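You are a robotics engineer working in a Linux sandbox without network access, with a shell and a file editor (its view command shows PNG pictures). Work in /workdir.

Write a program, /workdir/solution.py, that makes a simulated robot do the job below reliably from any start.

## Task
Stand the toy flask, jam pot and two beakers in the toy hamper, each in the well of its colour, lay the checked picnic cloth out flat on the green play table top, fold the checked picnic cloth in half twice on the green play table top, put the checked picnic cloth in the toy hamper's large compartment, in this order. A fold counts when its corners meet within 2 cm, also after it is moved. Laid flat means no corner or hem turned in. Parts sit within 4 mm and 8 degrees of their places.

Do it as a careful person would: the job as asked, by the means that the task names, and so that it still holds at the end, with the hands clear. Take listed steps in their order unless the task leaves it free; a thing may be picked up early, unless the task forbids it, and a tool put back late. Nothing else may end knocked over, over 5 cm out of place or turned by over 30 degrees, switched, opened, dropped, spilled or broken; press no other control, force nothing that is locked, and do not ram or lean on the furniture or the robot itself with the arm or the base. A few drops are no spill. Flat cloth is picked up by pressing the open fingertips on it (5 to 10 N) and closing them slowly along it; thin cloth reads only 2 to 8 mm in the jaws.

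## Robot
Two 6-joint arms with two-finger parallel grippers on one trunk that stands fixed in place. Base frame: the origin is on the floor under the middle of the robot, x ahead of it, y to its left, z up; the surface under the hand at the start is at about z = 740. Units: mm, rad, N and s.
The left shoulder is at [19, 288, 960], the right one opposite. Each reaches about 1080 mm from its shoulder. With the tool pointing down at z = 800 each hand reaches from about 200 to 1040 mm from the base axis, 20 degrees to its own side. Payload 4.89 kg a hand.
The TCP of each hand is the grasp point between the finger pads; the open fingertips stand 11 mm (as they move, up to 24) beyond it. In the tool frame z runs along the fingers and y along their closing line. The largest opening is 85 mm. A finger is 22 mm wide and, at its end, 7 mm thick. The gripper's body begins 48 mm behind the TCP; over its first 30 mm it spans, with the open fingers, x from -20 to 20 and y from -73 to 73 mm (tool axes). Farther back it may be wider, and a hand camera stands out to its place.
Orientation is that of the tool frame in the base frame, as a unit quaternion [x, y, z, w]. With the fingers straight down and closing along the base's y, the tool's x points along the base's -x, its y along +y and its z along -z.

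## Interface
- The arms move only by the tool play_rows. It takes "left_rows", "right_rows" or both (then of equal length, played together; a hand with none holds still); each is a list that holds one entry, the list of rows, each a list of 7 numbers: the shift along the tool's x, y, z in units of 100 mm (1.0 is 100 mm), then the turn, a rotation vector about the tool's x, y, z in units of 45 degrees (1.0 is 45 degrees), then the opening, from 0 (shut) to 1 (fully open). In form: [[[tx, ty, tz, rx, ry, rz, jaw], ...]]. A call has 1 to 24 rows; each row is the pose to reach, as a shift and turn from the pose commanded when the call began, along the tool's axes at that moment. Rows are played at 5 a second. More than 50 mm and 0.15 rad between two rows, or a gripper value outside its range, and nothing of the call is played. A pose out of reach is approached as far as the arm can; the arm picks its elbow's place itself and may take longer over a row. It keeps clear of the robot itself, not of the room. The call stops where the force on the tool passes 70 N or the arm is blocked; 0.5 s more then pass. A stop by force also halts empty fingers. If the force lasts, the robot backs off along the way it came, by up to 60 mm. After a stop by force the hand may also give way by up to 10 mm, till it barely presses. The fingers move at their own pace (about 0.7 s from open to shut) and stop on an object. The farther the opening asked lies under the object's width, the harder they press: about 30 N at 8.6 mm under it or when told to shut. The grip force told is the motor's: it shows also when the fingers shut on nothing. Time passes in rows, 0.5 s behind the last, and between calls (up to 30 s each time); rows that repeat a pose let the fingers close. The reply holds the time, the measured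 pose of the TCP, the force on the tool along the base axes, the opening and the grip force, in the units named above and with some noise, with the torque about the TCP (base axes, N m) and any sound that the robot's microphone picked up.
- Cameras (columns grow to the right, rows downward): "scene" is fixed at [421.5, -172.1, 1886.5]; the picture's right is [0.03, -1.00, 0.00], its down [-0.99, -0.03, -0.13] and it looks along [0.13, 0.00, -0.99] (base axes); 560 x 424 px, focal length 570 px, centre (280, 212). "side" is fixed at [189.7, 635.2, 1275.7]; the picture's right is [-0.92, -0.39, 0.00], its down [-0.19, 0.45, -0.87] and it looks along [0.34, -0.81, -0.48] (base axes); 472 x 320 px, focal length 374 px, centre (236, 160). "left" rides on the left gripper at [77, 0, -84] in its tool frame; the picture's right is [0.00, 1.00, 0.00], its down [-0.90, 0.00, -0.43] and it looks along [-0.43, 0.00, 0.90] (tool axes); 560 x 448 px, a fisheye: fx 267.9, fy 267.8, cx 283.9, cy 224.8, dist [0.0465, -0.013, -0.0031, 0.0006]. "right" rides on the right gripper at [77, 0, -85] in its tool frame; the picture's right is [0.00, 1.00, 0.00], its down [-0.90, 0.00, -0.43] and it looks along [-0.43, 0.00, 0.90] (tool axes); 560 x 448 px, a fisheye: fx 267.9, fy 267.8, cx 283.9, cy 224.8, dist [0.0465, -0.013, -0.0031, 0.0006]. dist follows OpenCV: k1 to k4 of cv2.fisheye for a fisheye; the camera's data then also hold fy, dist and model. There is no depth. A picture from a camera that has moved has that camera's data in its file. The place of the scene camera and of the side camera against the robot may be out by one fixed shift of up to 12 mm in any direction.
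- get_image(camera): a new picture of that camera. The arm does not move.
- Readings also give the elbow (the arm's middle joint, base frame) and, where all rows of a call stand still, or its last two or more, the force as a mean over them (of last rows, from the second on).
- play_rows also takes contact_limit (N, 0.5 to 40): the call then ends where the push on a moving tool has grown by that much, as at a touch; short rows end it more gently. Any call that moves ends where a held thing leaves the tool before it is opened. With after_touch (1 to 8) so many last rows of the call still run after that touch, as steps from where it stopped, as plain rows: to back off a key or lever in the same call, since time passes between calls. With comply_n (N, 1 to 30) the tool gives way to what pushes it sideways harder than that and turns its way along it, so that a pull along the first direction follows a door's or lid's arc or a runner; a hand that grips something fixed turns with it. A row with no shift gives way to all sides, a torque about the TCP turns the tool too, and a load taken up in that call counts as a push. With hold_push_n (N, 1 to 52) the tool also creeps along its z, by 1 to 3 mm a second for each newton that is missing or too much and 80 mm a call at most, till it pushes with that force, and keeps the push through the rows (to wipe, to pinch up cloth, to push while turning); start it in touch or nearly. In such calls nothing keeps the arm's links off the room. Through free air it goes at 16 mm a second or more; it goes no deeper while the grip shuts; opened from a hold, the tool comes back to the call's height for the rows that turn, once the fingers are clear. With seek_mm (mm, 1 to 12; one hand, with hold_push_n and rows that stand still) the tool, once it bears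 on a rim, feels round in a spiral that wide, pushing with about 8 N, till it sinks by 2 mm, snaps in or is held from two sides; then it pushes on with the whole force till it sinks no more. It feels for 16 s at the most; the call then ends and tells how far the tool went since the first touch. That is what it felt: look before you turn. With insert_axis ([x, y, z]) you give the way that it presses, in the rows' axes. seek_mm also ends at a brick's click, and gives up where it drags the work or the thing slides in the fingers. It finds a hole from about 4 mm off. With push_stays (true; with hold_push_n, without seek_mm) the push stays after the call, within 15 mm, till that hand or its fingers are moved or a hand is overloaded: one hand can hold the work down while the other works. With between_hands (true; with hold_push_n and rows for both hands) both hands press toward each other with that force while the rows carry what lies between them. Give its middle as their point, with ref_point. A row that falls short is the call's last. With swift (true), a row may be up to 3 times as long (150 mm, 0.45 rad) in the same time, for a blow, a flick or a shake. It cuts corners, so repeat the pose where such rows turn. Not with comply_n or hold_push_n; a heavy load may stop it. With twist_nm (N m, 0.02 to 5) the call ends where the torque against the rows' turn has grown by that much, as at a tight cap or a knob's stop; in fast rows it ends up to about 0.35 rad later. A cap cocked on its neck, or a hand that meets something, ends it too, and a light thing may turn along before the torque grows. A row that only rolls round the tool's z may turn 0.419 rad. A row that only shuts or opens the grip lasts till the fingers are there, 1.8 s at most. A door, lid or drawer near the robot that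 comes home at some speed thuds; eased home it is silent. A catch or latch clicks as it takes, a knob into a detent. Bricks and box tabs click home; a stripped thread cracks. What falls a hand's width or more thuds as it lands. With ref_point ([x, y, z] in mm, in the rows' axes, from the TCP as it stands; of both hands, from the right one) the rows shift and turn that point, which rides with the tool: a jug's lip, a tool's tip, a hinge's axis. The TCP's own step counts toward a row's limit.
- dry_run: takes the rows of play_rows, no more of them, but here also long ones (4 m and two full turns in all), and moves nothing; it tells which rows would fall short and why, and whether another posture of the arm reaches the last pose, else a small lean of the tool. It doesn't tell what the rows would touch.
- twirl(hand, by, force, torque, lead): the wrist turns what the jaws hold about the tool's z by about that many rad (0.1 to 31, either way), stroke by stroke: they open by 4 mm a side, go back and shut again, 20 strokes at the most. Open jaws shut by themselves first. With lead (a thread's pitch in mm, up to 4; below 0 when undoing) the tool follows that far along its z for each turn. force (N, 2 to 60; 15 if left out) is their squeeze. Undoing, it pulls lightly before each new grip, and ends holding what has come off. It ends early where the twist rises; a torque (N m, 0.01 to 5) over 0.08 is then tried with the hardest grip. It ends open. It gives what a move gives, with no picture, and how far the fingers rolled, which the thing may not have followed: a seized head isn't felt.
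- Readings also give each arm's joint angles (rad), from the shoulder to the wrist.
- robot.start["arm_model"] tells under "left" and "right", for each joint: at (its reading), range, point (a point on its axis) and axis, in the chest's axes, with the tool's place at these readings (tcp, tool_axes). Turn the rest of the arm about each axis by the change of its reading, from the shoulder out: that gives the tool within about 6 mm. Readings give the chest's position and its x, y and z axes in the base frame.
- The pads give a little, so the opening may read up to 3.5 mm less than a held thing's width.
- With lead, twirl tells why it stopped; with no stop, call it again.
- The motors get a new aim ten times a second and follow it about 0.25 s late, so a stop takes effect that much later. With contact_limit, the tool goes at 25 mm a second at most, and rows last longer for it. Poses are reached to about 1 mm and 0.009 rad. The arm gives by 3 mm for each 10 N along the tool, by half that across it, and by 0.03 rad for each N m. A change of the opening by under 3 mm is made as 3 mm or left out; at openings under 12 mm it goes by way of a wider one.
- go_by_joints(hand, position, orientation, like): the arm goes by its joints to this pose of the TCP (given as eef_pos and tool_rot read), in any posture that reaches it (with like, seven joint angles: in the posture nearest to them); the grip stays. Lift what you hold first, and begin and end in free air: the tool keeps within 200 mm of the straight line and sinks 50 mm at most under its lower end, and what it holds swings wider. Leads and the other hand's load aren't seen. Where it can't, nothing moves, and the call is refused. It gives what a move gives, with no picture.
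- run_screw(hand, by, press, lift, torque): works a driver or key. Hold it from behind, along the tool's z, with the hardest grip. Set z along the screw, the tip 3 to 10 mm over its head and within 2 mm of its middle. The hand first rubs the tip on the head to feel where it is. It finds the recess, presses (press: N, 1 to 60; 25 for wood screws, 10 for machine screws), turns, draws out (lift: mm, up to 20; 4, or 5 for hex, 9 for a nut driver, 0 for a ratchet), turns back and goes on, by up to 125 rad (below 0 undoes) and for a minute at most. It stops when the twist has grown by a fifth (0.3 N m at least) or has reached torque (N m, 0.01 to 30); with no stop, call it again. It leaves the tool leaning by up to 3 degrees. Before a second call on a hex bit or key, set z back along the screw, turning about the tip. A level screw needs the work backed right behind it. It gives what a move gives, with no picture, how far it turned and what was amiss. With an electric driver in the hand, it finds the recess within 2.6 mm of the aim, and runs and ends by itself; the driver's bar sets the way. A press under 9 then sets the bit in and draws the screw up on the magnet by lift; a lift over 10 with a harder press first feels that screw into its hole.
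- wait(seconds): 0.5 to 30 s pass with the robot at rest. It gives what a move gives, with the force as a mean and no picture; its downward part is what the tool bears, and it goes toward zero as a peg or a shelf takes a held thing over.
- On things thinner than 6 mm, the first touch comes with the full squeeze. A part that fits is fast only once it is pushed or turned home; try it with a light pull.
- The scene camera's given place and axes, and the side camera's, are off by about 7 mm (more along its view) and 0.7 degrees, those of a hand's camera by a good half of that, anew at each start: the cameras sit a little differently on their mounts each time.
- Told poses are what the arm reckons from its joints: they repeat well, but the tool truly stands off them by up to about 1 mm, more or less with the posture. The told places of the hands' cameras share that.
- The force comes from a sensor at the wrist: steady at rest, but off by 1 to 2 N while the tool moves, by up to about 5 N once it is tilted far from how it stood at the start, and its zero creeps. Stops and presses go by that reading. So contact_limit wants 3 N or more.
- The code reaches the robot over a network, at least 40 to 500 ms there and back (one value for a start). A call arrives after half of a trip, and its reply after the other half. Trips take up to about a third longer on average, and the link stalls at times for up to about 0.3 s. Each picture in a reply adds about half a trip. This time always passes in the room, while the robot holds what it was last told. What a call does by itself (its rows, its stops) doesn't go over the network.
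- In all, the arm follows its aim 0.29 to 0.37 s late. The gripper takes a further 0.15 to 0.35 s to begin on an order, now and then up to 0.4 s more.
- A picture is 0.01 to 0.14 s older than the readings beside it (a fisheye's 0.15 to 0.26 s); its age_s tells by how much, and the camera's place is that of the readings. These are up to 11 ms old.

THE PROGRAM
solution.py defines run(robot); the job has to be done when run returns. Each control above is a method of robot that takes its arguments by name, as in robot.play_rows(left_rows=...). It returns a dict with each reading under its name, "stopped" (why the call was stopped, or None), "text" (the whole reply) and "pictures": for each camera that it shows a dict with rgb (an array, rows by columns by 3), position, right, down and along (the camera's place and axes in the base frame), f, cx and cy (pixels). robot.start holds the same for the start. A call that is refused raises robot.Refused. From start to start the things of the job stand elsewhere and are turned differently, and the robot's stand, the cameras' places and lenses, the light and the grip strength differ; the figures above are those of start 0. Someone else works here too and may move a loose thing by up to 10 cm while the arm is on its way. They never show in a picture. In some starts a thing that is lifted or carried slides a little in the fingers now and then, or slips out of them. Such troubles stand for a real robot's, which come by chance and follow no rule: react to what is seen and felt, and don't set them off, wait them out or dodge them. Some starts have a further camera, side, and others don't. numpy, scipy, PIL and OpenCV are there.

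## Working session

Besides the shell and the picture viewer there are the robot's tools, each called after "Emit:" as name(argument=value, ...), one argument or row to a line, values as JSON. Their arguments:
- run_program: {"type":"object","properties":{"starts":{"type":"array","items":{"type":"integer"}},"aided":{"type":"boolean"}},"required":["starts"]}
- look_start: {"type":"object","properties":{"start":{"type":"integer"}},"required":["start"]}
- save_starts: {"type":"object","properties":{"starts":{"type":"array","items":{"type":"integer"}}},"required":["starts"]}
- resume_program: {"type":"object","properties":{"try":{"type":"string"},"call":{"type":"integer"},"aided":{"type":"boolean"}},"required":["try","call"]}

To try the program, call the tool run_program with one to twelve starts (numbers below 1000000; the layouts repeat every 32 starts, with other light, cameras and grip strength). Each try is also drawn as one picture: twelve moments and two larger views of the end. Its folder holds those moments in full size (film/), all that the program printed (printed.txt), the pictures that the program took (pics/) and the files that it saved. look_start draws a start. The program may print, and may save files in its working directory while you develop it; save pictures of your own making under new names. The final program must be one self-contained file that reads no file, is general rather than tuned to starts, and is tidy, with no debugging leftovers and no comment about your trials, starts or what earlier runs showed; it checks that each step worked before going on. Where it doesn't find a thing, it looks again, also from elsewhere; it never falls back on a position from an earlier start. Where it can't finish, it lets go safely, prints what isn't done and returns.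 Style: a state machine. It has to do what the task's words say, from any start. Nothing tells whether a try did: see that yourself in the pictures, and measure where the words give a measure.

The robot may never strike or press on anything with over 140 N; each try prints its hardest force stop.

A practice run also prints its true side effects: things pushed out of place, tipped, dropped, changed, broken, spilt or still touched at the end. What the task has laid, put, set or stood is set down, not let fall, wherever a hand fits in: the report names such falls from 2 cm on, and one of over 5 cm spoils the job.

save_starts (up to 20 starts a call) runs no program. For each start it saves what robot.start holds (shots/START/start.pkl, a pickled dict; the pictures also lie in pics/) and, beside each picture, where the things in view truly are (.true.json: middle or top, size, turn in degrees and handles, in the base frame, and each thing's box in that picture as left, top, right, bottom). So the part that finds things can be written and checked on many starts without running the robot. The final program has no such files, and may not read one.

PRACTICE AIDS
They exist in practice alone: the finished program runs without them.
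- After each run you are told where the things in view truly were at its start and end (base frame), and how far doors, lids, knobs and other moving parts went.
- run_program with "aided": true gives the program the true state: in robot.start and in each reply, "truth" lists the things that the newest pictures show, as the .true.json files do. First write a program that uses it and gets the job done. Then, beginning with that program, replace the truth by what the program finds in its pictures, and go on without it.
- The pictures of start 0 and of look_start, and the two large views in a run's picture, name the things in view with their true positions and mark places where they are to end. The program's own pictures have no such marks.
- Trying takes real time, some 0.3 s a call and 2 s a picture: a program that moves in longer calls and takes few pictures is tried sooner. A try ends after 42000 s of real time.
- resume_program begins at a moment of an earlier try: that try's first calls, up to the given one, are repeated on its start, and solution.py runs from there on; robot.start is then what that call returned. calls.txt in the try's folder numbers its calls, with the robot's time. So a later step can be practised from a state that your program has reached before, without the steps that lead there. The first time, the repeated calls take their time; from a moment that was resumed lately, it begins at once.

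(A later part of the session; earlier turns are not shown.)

```bash
cd /workdir; ls dev; wc -l dev/p*.py dev/hook.py; cat dev/b.sh dev/lim.py dev/hook.py
```

```text
_e.py
_rs.py
a1.py
a10.py
a11.py
a12.py
a13.py
a14.py
a15.py
a2.py
a3.py
a4.py
a5.py
a6.py
a7.py
a8.py
a9.py
b.sh
ch.py
cl.png
col.py
crop.py
dr.py
dry.py
e.py
e1.py
e2.py
e3.py
e4.py
e5.py
ear.py
ed.py
fake.py
fit1.py
fit2.py
flat.py
geo.py
held.py
hook.py
lc.sh
ld.py
lg.py
lib0.py
lib1.py
lim.py
m.png
m2.png
mont.py
mp.py
old
p1_base.py
p2_vision.py
p3_toys.py
p4_cloth.py
p5_plan.py
p6_job.py
r0.py
r1.py
r2.py
r3.py
r4.py
rs.py
sc0.png
sc1.png
sim.py
simx.py
sum.py
t1.py
t10.py
t11.py
t12.py
t2.py
vc.py
vs.py
x1.py
x10.py
x11.py
x12.py
x2.py
x3.py
x4.py
x5.py
x9.py
   307 dev/p1_base.py
   134 dev/p2_vision.py
   177 dev/p3_toys.py
   180 dev/p4_cloth.py
   415 dev/p5_plan.py
   823 dev/p6_job.py
    48 dev/hook.py
  2084 total
cd /workdir/dev; cat p1_base.py p2_vision.py p3_toys.py p4_cloth.py p5_plan.py p6_job.py $1 hook.py > ../solution.py; python3 -m py_compile ../solution.py

def _see(self, plain=Job.see_cloth):
    state = plain(self)
    if state in (State.LAY_FLAT, State.SMOOTH) and Spy.t > (640 if state is State.LAY_FLAT else 700) or Spy.t > 950: return State.DONE
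    return state
Job.see_cloth = _see


import time, builtins, traceback, pickle
np.set_printoptions(precision=1, suppress=True, linewidth=250, legacy="1.25")
class Spy:
    n = 0; t = 0; truth = {}; t0 = time.time(); shots = []
    def __init__(s, robot):
        s.r = robot; s.start = robot.start; s.Refused = robot.Refused; s.see(robot.start)
    def see(s, rep):
        Spy.t = rep.get("time_s", Spy.t)
        b = [t for t in rep.get("truth", []) if t["name"] == "toy beaker"]
        for t in rep.get("truth", []): Spy.truth[t["name"]] = t
        if b: Spy.truth["beakers"] = b
    def __getattr__(s, name):
        def call(**kw):
            rep = getattr(s.r, name)(**kw); Spy.n += 1; s.see(rep)
            extra = [l[:110] for l in rep["text"].split("\n") if l and not l.startswith(("left_", "right_", "time_s", "chest", "left joints", "right joints", "stops so far", "hardest press")) and "as was asked" not in l]
            if extra and name != "get_image": print("  !", rep.get("left_width"), rep.get("right_width"), extra)
            if name == "get_image":
                Spy.shots.append(dict(n=Spy.n, cam=kw["camera"], truth=rep.get("truth")))
            return rep
        return call
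def print(*a):
    with open("log.txt", "a") as f: builtins.print(f"[{Spy.n} p{len(Spy.shots)-1} {Spy.t:.0f}s]", *a, file=f)
def TC():
    t = Spy.truth.get("checked picnic cloth")
    return np.array(t["own_corners"]) if t else None
def TS():
    t = Spy.truth.get("checked picnic cloth")
    return " ".join("%d,%d,%d" % (c[0], c[1], c[2] - 740) for c in t["own_corners"]) + f" open {t['lies_open']} top {t['top_z']-740:.0f}" if t else ""
def TID(p):
    c = TC()
    if c is None: return "?"
    d = norm(c[:, :2] - p); return int(d.argmin()) if d.min() < 20 else "-"
def SNAP(job, tag):
    if Spy.truth:
        job.arms.look("side" if "side" in job.arms.robot.start.get("pictures", {}) else "scene"); print(" ", tag, TS())
def PICS(job, tag):
    if Spy.truth:
        for h in HANDS: job.arms.look(h)
    print(" ", tag, [job.arms.width(h) for h in HANDS], TS())
run_plain = run
def run(robot):
    try: run_plain(Spy(robot))
    except Exception: print("CRASH", traceback.format_exc()[-900:]); builtins.print("CRASH")
    print("real", int(time.time() - Spy.t0))
    pickle.dump(dict(shots=Spy.shots, keep=KEEP), open("shots.pkl", "wb"))
KEEP = {}
```

```bash
cd /workdir/dev; cat p1*.py
```

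```text
"""Packs the toy hamper: four toys into their wells, then the picnic cloth, laid flat and folded twice.

The cloth is always handled in one way: a ridge is pinched up, lifted till the cloth hangs, and drawn down a
slope so that the cloth settles behind it. Held at two neighbouring corners it comes down flat; held on its
middle line it comes down folded in half.

Lengths are in mm and angles in rad. Hands are aimed by their tip, the point between the ends of the shut fingers.
"""
from collections import Counter, namedtuple
from contextlib import suppress
from enum import Enum
from functools import cached_property
from itertools import combinations, islice, permutations, product

import cv2
import numpy as np
from scipy.ndimage import gaussian_filter1d
from scipy.optimize import least_squares
from scipy.spatial.transform import Rotation

LEFT, RIGHT = HANDS = ("left", "right")
SIDE = {LEFT: 1.0, RIGHT: -1.0}
UP = np.array([0.0, 0.0, 1.0])
LEVEL_AXES = np.eye(3)[:2]

# The robot
TIP = 24.0
FULL_OPENING = 85.0
FINGER_HALF_WIDTH = 11.0
ARM_GIVE = 0.33
ARM_BASE = {LEFT: np.array([60.0, 420.0, 960.0]), RIGHT: np.array([60.0, -420.0, 960.0])}
UPPER_ARM, FOREARM, WRIST_LINK, WRIST_OFFSET, WRIST_TO_TIP = 425.0, 392.0, 100.0, 134.0, 266.0
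SHORTEST_STRETCH, LONGEST_STRETCH = 200.0, 810.0
WIDEST_ROLL = 2.9
CHEST_HALF = np.array([160.0, 520.0])
CAMERA_MOUNT = np.array([77.0, 0.0, -84.0 - TIP])

# The table, which stands in a corner of the room
TABLE_Z = 740.0
TABLE_HALF = np.array([250.0, 410.0])
GAP_TO_BACK_WALL, GAP_TO_SIDE_WALL, GAP_TO_SILL, SILL_Z = 5.0, 25.0, -15.0, 855.0
TRAVEL_Z = TABLE_Z + 105

# The hamper, in its own frame
HAMPER_HALF = np.array([130.0, 100.0])
HAMPER_FLOOR_Z, WELL_RIM_Z, HAMPER_RIM_Z = TABLE_Z + 4, TABLE_Z + 18, TABLE_Z + 30
WELL_ROW_X, WELL_RADIUS = -97.0, 18.5
COMPARTMENT, COMPARTMENT_HALF = np.array([31.0, 0.0]), np.array([94.0, 96.0])
HAMPER_WALLS = [((x, 0), (2, 100)) for x in (-128, -65, 128)] + [((0, y), (130, 2)) for y in (-98, 98)]

# The cloth
CLOTH_SIDE, CHECK_PERIOD = 290.0, 19.7
FOLD_PINCH, CORNER_PINCH, CORNER_INSET = 34.0, 46.0, 35.0
OVERHANG, GRIP_OFF_EDGE, SIDE_LEAN = 18.5, 13.0, 0.8


class Trouble(Exception):
    """A step did not go as planned; the state machine looks again and goes on from what it sees."""


# ---------------------------------------------------------------------------------------- geometry

def norm(v):
    return np.sqrt(np.sum(np.square(v), axis=-1))


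def unit(v):
    v = np.asarray(v, float)
    return v / np.maximum(norm(v), 1e-9)[..., None]


def at(point, z):
    """The point, or the points, put at height z."""
    x, y = np.moveaxis(np.asarray(point, float)[..., :2], -1, 0)
    return np.stack(np.broadcast_arrays(x, y, z), axis=-1)


def heading(angle):
    return np.stack([np.cos(angle), np.sin(angle)], axis=-1)


def bearing(v):
    return np.arctan2(v[..., 1], v[..., 0])


def left_of(v):
    return np.stack([-v[..., 1], v[..., 0]], axis=-1)


def wrap(angle):
    return (angle + np.pi) % (2 * np.pi) - np.pi


def ramp(value, low, high):
    return np.clip((value - low) / (high - low), 0.0, 1.0)


def turn(vector):
    """The matrix, or the matrices, of the rotation vector."""
    vector = np.array(vector, float)
    return Rotation.from_rotvec(vector.reshape(-1, 3)).as_matrix().reshape(vector.shape + (3,))


def spaced(polygon, spacing, measured=None):
    """Points at even steps round the polygon; the steps may be measured on another picture of it."""
    measured = polygon if measured is None else measured
    lengths = np.concatenate([[0.0], np.cumsum(norm(np.roll(measured, -1, axis=0) - measured))])
    steps = np.arange(0.0, lengths[-1], spacing)
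    return np.column_stack([np.interp(steps, lengths, [*column, column[0]]) for column in np.transpose(polygon)])


def side_middles(polygon):
    return (polygon + np.roll(polygon, -1, axis=0)) / 2


class Frame(namedtuple("Frame", "origin yaw")):
    """Level axes with x along the heading yaw and y to the left of it."""

    def world(self, local):
        local, ahead = np.asarray(local, float), heading(self.yaw)
        return self.origin + local[..., :1] * ahead + local[..., 1:2] * left_of(ahead)

    def local(self, world):
        offset, ahead = np.asarray(world, float)[..., :2] - self.origin, heading(self.yaw)
        return np.stack([offset @ ahead, offset @ left_of(ahead)], axis=-1)

    def beyond(self, half, world):
        """How far the points lie outside the rectangle of that half size; below zero inside it."""
        return np.max(np.abs(self.local(world)) - half, axis=-1)


def rotated(v, angle):
    return Frame(np.zeros(2), angle).world(v)


# ---------------------------------------------------------------------------------------- the arms

class Pose:
    """A hand's pose and opening, or an array of them.

    With no lean the fingers point down and close across the heading yaw. The lean is a level vector: the way
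    that the fingers are swung and the angle of that swing.
    """

    def __init__(self, tip, yaw, lean=(0.0, 0.0), opening=FULL_OPENING):
        columns = [*np.moveaxis(np.asarray(tip, float), -1, 0), yaw, *np.moveaxis(np.asarray(lean), -1, 0), opening]
        self.numbers = np.stack(np.broadcast_arrays(*columns), axis=-1)
        self.tip, self.yaw, self.lean, self.opening = self.split(self.numbers)

    @staticmethod
    def split(numbers):
        return numbers[..., :3], numbers[..., 3], numbers[..., 4:6], numbers[..., 6]

    def __getitem__(self, index):
        return Pose(*self.split(self.numbers[index]))

    def but(self, **changes):
        return Pose(**{"tip": self.tip, "yaw": self.yaw, "lean": self.lean, "opening": self.opening, **changes})

    def shifted(self, shift):
        return self.but(tip=self.tip + shift)

    @cached_property
    def rot(self):
        ahead = heading(self.yaw)
        upright = np.stack([at(-ahead, 0.0), at(left_of(ahead), 0.0), at(0 * ahead, -1.0)], axis=-1)
        return turn(at(-left_of(self.lean), 0.0)) @ upright

    @property
    def lower_pad(self):
        return self.tip + self.rot @ (0.0, -np.sign(self.rot[2, 1]) * self.opening / 2, -12.0)


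PARKED = {LEFT: Pose((500, 440, 980), -0.6), RIGHT: Pose((520, -370, 1000), 0.3)}


def shifted(station, shifts):
    return {hand: pose.shifted(shifts[hand]) for hand, pose in station.items()}


def path_through(poses, stations, step):
    """Row by row, the poses by hand that lead straight from each station to the next."""
    rows = {hand: [] for hand in poses}
    for station in stations:
        goals = {hand: station.get(hand, pose) for hand, pose in poses.items()}
        shift, swing, lean, _ = Pose.split(np.array([goals[hand].numbers - poses[hand].numbers for hand in poses]))
        count = int(np.ceil(max(1.0, *(norm(shift) / step), *((np.abs(swing) + norm(lean)) / 0.13))))
        for hand, goal in goals.items():
            rows[hand].append(np.linspace(poses[hand].but(opening=goal.opening).numbers, goal.numbers, count + 1)[1:])
        poses = goals
    return {hand: Pose(*Pose.split(np.vstack(rows[hand]))) for hand in poses}


class Posture:
    """Where an arm's links are when its hand has a given pose, as a chain of balls."""

    # Finger balls: distance behind the tip, offset when shut, and offset for each mm of opening
    FINGERS = ((14, 3, 0.5), (58, 22, 0.35), (87, 42, 0.12))
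    RADII = np.array([13, 13, 18, 18, 23, 23, 24, 25, 40, 42, 46, 52, 50, 52, 50, 56, 48, 46, 50, 66,
                      100, 80, 80, 75, 105], float)
    FINGERTIPS, HAND_AND_WRIST = 2, 16

    def __init__(self, hand, pose):
        base, tip = ARM_BASE[hand], pose.tip
        across, closing, along = np.moveaxis(pose.rot, -1, 0)
        centre = tip - WRIST_TO_TIP * along
        distance = np.maximum(norm((centre - base)[..., :2]), WRIST_OFFSET + 1)
        angle = bearing(centre - base) + SIDE[hand] * np.arcsin(WRIST_OFFSET / distance)
        out, inward = at(heading(angle), 0.0), at(-SIDE[hand] * left_of(heading(angle)), 0.0)

        def raised(line):
            return unit(UP * np.sum(line * out, axis=-1, keepdims=True) - out * line[..., 2:])

        link = raised(along)
        second = centre - WRIST_LINK * link
        first = second - WRIST_OFFSET * inward
        stretch, line = norm(first - base), unit(first - base)
        reach = np.minimum((UPPER_ARM ** 2 - FOREARM ** 2 + stretch ** 2) / (2 * stretch), UPPER_ARM)[..., None]
        elbow = base + reach * line + np.sqrt(UPPER_ARM ** 2 - reach ** 2) * raised(line)
        roll = np.arctan2(np.sum(link * closing, axis=-1), -np.sum(link * across, axis=-1))
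        roll = angle - pose.yaw + wrap(roll - angle + pose.yaw)
        self.slack = np.min([stretch - SHORTEST_STRETCH, LONGEST_STRETCH - stretch, 100 * (WIDEST_ROLL - np.abs(roll)),
                             300 * (0.92 - np.abs(np.sum(along * inward, axis=-1)))], axis=0)
        self.balls = np.stack([
            *(tip - back * along + way * (shut + gain * pose.opening[..., None]) * closing
              for back, shut, gain in self.FINGERS for way in (1, -1)),
            tip + pose.rot @ CAMERA_MOUNT, tip + 50 * across - 138 * along,
            *(tip - back * along for back in (112, 160, 210)),
            centre, (centre + second) / 2, second, (first + second) / 2, first,
            *(first + (elbow - first) * part for part in (0.25, 0.5, 0.75, 1.0)),
            *(elbow + WRIST_OFFSET * inward + (base - elbow) * part for part in (0.0, 0.25, 0.5, 0.75, 1.0)),
        ], axis=-2)


def gap_between(balls, others):
    """The room between two arms."""
    distances = norm(balls[..., :, None, :] - others[..., None, :, :])
    return np.min(distances - Posture.RADII[:, None] - Posture.RADII, axis=(-2, -1))


class Arms:
    """The robot's controls in terms of poses in the base frame."""

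    ROWS_IN_A_CALL = 24

    def __init__(self, robot):
        self.robot = robot
        self.readings = dict(robot.start)
        self.asked = {hand: min(self.width(hand), FULL_OPENING) for hand in HANDS}
        self.mount_error = np.zeros(6)

    def rot(self, hand):
        return Rotation.from_quat(self.readings[hand + "_tool_rot"]).as_matrix()

    def tcp(self, hand):
        return np.array(self.readings[hand + "_eef_pos"], float)

    def width(self, hand):
        return float(self.readings[hand + "_width"])

    def pose(self, hand):
        rot, joints = self.rot(hand), self.readings[hand + "_joint angles"]
        lean = unit(rot[:2, 2]) * np.arccos(np.clip(-rot[2, 2], -1, 1))
        yaw, rough_yaw = bearing(-turn(at(left_of(lean), 0.0)) @ rot[:, 0]), SIDE[hand] * (joints[-1] - joints[0])
        return Pose(self.tcp(hand) + TIP * rot[:, 2], rough_yaw + wrap(yaw - rough_yaw), lean, self.asked[hand])

    def poses(self, hands=HANDS):
        return {hand: self.pose(hand) for hand in hands}

    def look(self, camera=RIGHT):
        picture = self.robot.get_image(camera=camera)["pictures"][camera]
        return View(picture, self.mount_error if camera == RIGHT else np.zeros(6))

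    def move(self, *stations, step=42.0, hold=0, **options):
        """Goes through the stations, each a Pose by hand, and stays for so many rows; tells of a touch."""
        poses = self.poses([hand for hand in HANDS if any(hand in station for station in stations)])
        path = path_through(poses, [*stations, *[{}] * hold], step)
        for first in range(0, len(next(iter(path.values())).tip), self.ROWS_IN_A_CALL):
            if first and "hold_push_n" in options:
                path = {hand: rows.shifted((self.pose(hand).tip - rows.tip[first - 1]) * UP) for hand, rows in path.items()}
            if self.play({hand: rows[first:first + self.ROWS_IN_A_CALL] for hand, rows in path.items()}, options):
                return True
        return False

    def play(self, path, options):
        try:
            reply = self.robot.play_rows(**{hand + "_rows": [self.rows(hand, path[hand])] for hand in path}, **options)
        except self.robot.Refused as refusal:
            raise Trouble(f"a move was refused: {refusal}") from refusal
        self.readings.update(reply)
        self.asked.update({hand: float(rows.opening[-1]) for hand, rows in path.items()})
        why = reply["stopped"]
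        if why and "contact_limit" in options and "as was asked" in why:
            return True
        if why:
            raise Trouble(why)
        for hand, rows in path.items():
            off = norm(self.pose(hand).tip - rows.tip[-1]) + 150 * np.linalg.norm(self.rot(hand) - rows.rot[-1])
            if off > 14 and "hold_push_n" not in options:
                raise Trouble(f"the {hand} hand fell short of its pose")
        return False

    def rows(self, hand, poses):
        rot = self.rot(hand)
        shifts = (poses.tip - TIP * poses.rot[..., 2] - self.tcp(hand)) @ rot
        turns = Rotation.from_matrix(rot.T @ poses.rot).as_rotvec()
        return np.column_stack([shifts / 100, turns / (np.pi / 4), poses.opening / FULL_OPENING]).round(5).tolist()
```

```bash
cd /workdir/dev; cat p4*.py
```

```text
# ---------------------------------------------------------------------------------------- the cloth

Corner = namedtuple("Corner", "index point sides angle sureness")


class Cloth:
    """The cloth's outline as one view shows it, counter-clockwise, and what can be told from that outline."""

    PITCH = 1.25

    def __init__(self, view, table, hamper, z=TABLE_Z + 2):
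        self.view = view
        self.grid = grid = Map(table, TABLE_HALF + 60, self.PITCH, z)
        red, straw, green, clear, self.shade = view.sample(
            [view.colour("red"), view.colour("straw"), view.green, view.clear, view.red], grid.points)
        checks = cv2.morphologyEx((red * clear > 0.5).astype(np.uint8), cv2.MORPH_OPEN, self.brush(2))
        body = cv2.morphologyEx(checks, cv2.MORPH_CLOSE, self.brush(13))
        body = self.largest(cv2.morphologyEx(body, cv2.MORPH_OPEN, self.brush(4)))
        # The pale checks along the outline can be told only from the table's green and the hamper's straw.
        near = cv2.dilate(body, self.brush(16))
        ground = (green > 0.5) | ((straw > 0.5) & (hamper.beyond(HAMPER_HALF, grid.points) < 20) & (body == 0))
        doubtful = cv2.dilate(cv2.erode((1 - near) & ~ground, self.brush(4)), self.brush(18))
        mask = (body | near & (1 - doubtful)) & ~ground & (clear > 0.5)
        self.mask = self.largest(cv2.morphologyEx(mask, cv2.MORPH_OPEN, self.brush(2)))
        self.share = float(self.mask.sum()) * (self.PITCH / CLOTH_SIDE) ** 2
        self.seen = self.share > 0.04
        if not self.seen:
            return
        self.whole = clear[cv2.dilate(self.mask, self.brush(5)) > 0].min() > 0.5
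        contour = cv2.findContours(self.mask, cv2.RETR_EXTERNAL, cv2.CHAIN_APPROX_NONE)[0][0][:, 0, ::-1]
        self.outline = spaced(grid.world(contour), 1.05)
        self.centre = grid.world(np.argwhere(self.mask).mean(axis=0))
        inner = cv2.erode(self.mask, self.brush(2)) > 0
        self.spots, self.whiteness = grid.points[inner][:, :2], np.exp(-self.shade[inner])

    def brush(self, radius):
        return cv2.getStructuringElement(cv2.MORPH_ELLIPSE, (2 * int(radius / self.PITCH) + 1,) * 2)

    @staticmethod
    def largest(mask):
        contours = cv2.findContours(mask, cv2.RETR_EXTERNAL, cv2.CHAIN_APPROX_SIMPLE)[0]
        return cv2.drawContours(0 * mask, sorted(contours, key=cv2.contourArea)[-1:], -1, 1, -1)

    def depth(self, point):
        """How far inside the outline the point lies."""
        return cv2.pointPolygonTest(self.outline.astype(np.float32), tuple(map(float, point[:2])), True)

    def has_moved(self, view):
        """Whether the view shows checks where the cloth wasn't."""
        red, = view.sample([view.colour("red")], self.grid.points)
        stray = (red > 0.5) & (cv2.dilate(self.mask, self.brush(12)) == 0) & (norm(self.grid.points - view.position) < 240)
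        return stray.sum() * self.PITCH ** 2 > 700

    def slid(self, view, corners, expected):
        """How far two neighbouring corners have slid, going by the outline next to them; else the expected shift."""
        middle, outline = corners.mean(axis=0), self.outline[::3]
        near = norm(outline - middle) < 125
        inward = left_of(unit(np.roll(outline, -2, axis=0) - np.roll(outline, 2, axis=0)))[near]
        green = cv2.GaussianBlur(view.sample([view.green], self.grid.points)[0], (0, 0), 1.5)
        shifts = Map(Frame(expected, 0.0), (30, 30), 1.5).points[..., :2].reshape(-1, 1, 2)
        best = (0.15, expected + 0 * corners)
        for swing in np.arange(-0.12, 0.121, 0.02):
            inner, outer = (pick(green, self.grid.cells(
                middle + shifts + rotated(outline[near] + way * inward - middle, swing))[..., ::-1]) for way in (2, -2))
            scores = np.mean(outer - inner, axis=1) - 0.3 * abs(swing)
            if scores.max() > best[0]:
                best = (scores.max(), middle + shifts[scores.argmax()] + rotated(corners - middle, swing) - corners)
        print("slid %.2f" % best[0], best[1].round(1).tolist())  #DBG
        return best[1]

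    def hem_likeness(self, points, direction):
        """1 where the checks run along the direction, as they do at a hem; -1 where they cross it diagonally."""
        near = norm(self.spots - points.mean(axis=0)) < 24
        spots, whiteness = self.spots[near], self.whiteness[near]
        if len(spots) < 50:
            return 0.0
        angles = np.linspace(0, np.pi, 36, endpoint=False)
        waves = np.exp(2j * np.pi / CHECK_PERIOD * spots @ heading(bearing(direction) + angles).T)
        power = np.abs((whiteness - whiteness.mean()) @ waves) ** 4
        return float(power @ np.cos(4 * angles) / power.sum())

    def corner_at(self, index):
        """The outline's corner at that point, with how surely it is one of the cloth's own four."""
        runs = [self.outline[(index + way * np.arange(5, 40)) % len(self.outline)] for way in (-1, 1)]
        sides = np.array([unit(np.polyfit(np.arange(len(run)), run, 1)[0]) for run in runs])
        angle = np.arccos(np.clip(sides[0] @ sides[1], -1, 1))
        point = self.outline[index]
        if 0.6 < angle < 2.2:
            sharp = crossing([run.mean(axis=0) for run in runs], sides)
            point = sharp if norm(sharp - point) < 7 else point
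        hems = np.mean([self.hem_likeness(run, side) for run, side in zip(runs, sides)])
        return Corner(index, point, sides, angle, ramp(abs(angle - np.pi / 2), 0.5, 0.2) * ramp(hems, 0.0, 0.65))

    @cached_property
    def corners(self):
        outline = self.outline
        bend = wrap(bearing(np.roll(outline, -22, axis=0) - outline) - bearing(outline - np.roll(outline, 22, axis=0)))
        bend = np.mean([np.roll(bend, shift) for shift in range(-3, 4)], axis=0)
        corners = []
        while bend.max() > 0.5:
            corners.append(self.corner_at(int(bend.argmax())))
            bend[(corners[-1].index + np.arange(-24, 25)) % len(bend)] = 0
        return corners

    def hem_between(self, one, other):
        """How surely the outline from one corner on to the other is a straight hem."""
        run = np.roll(self.outline, -one.index, axis=0)[:(other.index - one.index) % len(self.outline)]
        straight = ramp(np.abs((run - one.point) @ left_of(unit(other.point - one.point))).max(), 50, 22)
        if not straight:
            return 0.0
        hems = [self.hem_likeness(part, part[-1] - part[0]) for part in np.array_split(run, 7)[1:-1]]
        return straight * ramp(np.mean(hems), -0.1, 0.6)

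    def shoulders(self):
        """The outline's length, and its widest point on either side of that line with the farther end and the width."""
        points = self.outline[::4]
        lengths = norm(points[:, None] - points)
        ends = [self.corner_at(4 * index) for index in np.unravel_index(lengths.argmax(), lengths.shape)]
        beside = (self.outline - ends[0].point) @ left_of(unit(ends[1].point - ends[0].point))
        apex = max(ends, key=lambda end: norm(end.point - self.centre))
        away = np.abs(norm(self.outline - apex.point) - 1.07 * CLOTH_SIDE)
        widest = [int(np.argmax(way * beside - 0.5 * away)) for way in (1, -1)]
        return lengths.max(), [(apex, self.corner_at(index), abs(beside[index])) for index in widest]

    @cached_property
    def box(self):
        """The corners of the four-sided figure that fits the outline, in order round it."""
        box = cv2.boxPoints(cv2.minAreaRect(self.outline.astype(np.float32))).astype(float)
        for _ in range(2):
            ends = np.roll(box, -1, axis=0)
            aims = np.linspace(box, ends, 41, axis=1)[:, 3:-3]
            runs = self.outline[norm(aims[:, :, None] - self.outline).argmin(axis=-1)].astype(np.float32)
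            lines = np.array([cv2.fitLine(run, cv2.DIST_HUBER, 0, 0.01, 0.01)[:, 0] for run in runs], float)
            if np.abs(np.sum(lines[:, :2] * unit(ends - box), axis=-1)).min() > 0.95:
                box = np.array([crossing(pair[:, 2:], pair[:, :2]) for pair in (lines[[i - 1, i]] for i in range(4))])
        return box

    @property
    def sides(self):
        """The lengths of the box's sides; each runs from the corner of its number to the next."""
        return norm(np.roll(self.box, -1, axis=0) - self.box)

    def stripes_along(self, side):
        """Points at even steps just inside that side of the box, and how much cloth the stripes count up to each."""
        start, end = self.box[side], self.box[(side + 1) % 4]
        frame = Frame(start, bearing(end - start))
        inward = np.sign(frame.local(self.centre)[1])
        local = np.stack(np.meshgrid(np.arange(-20, norm(end - start) + 20), inward * np.arange(10.0, 31.0)), axis=-1)
        points = frame.world(local)
        points = points[:, pick(self.mask, self.grid.cells(points)[..., ::-1]).mean(axis=0) > 0.5]
        shade, steps = pick(self.shade, self.grid.cells(points)[..., ::-1]).mean(axis=0), np.arange(points.shape[1])
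        waves = (shade - gaussian_filter1d(shade, 12)) * np.exp(-2j * np.pi * steps / CHECK_PERIOD)
        phases = np.angle(gaussian_filter1d(waves, 7, mode="constant"))[np.clip(steps, 12, len(steps) - 13)]
        ahead = np.unwrap(phases) * CHECK_PERIOD / (2 * np.pi)
        return points[0] - 10 * inward * left_of(heading(frame.yaw)), steps + ahead - ahead[0]

    @cached_property
    def middles(self):
        """The point of each side of the box that has as much cloth before it as behind it, wrinkles included."""
        return np.array([points[np.abs(counted - counted[-1] / 2).argmin()]
                         for points, counted in map(self.stripes_along, range(4))])

    @cached_property
    def tips(self):
        """The points of the outline that reach farthest into the box's corners."""
        return self.outline[np.argmax(self.outline @ (self.box - self.box.mean(axis=0)).T, axis=0)]

    @property
    def unevenness(self):
        """How far the outline and the box stray from each other at the most."""
        distances = norm(np.vstack([self.box, spaced(self.box, 2.0)])[:, None] - self.outline)
        return max(distances.min(axis=0).max(), distances.min(axis=1).max())


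def crossing(points, directions):
    """Where two lines meet."""
    normals = left_of(directions)
    return np.linalg.solve(normals, np.sum(normals * points, axis=-1))
```

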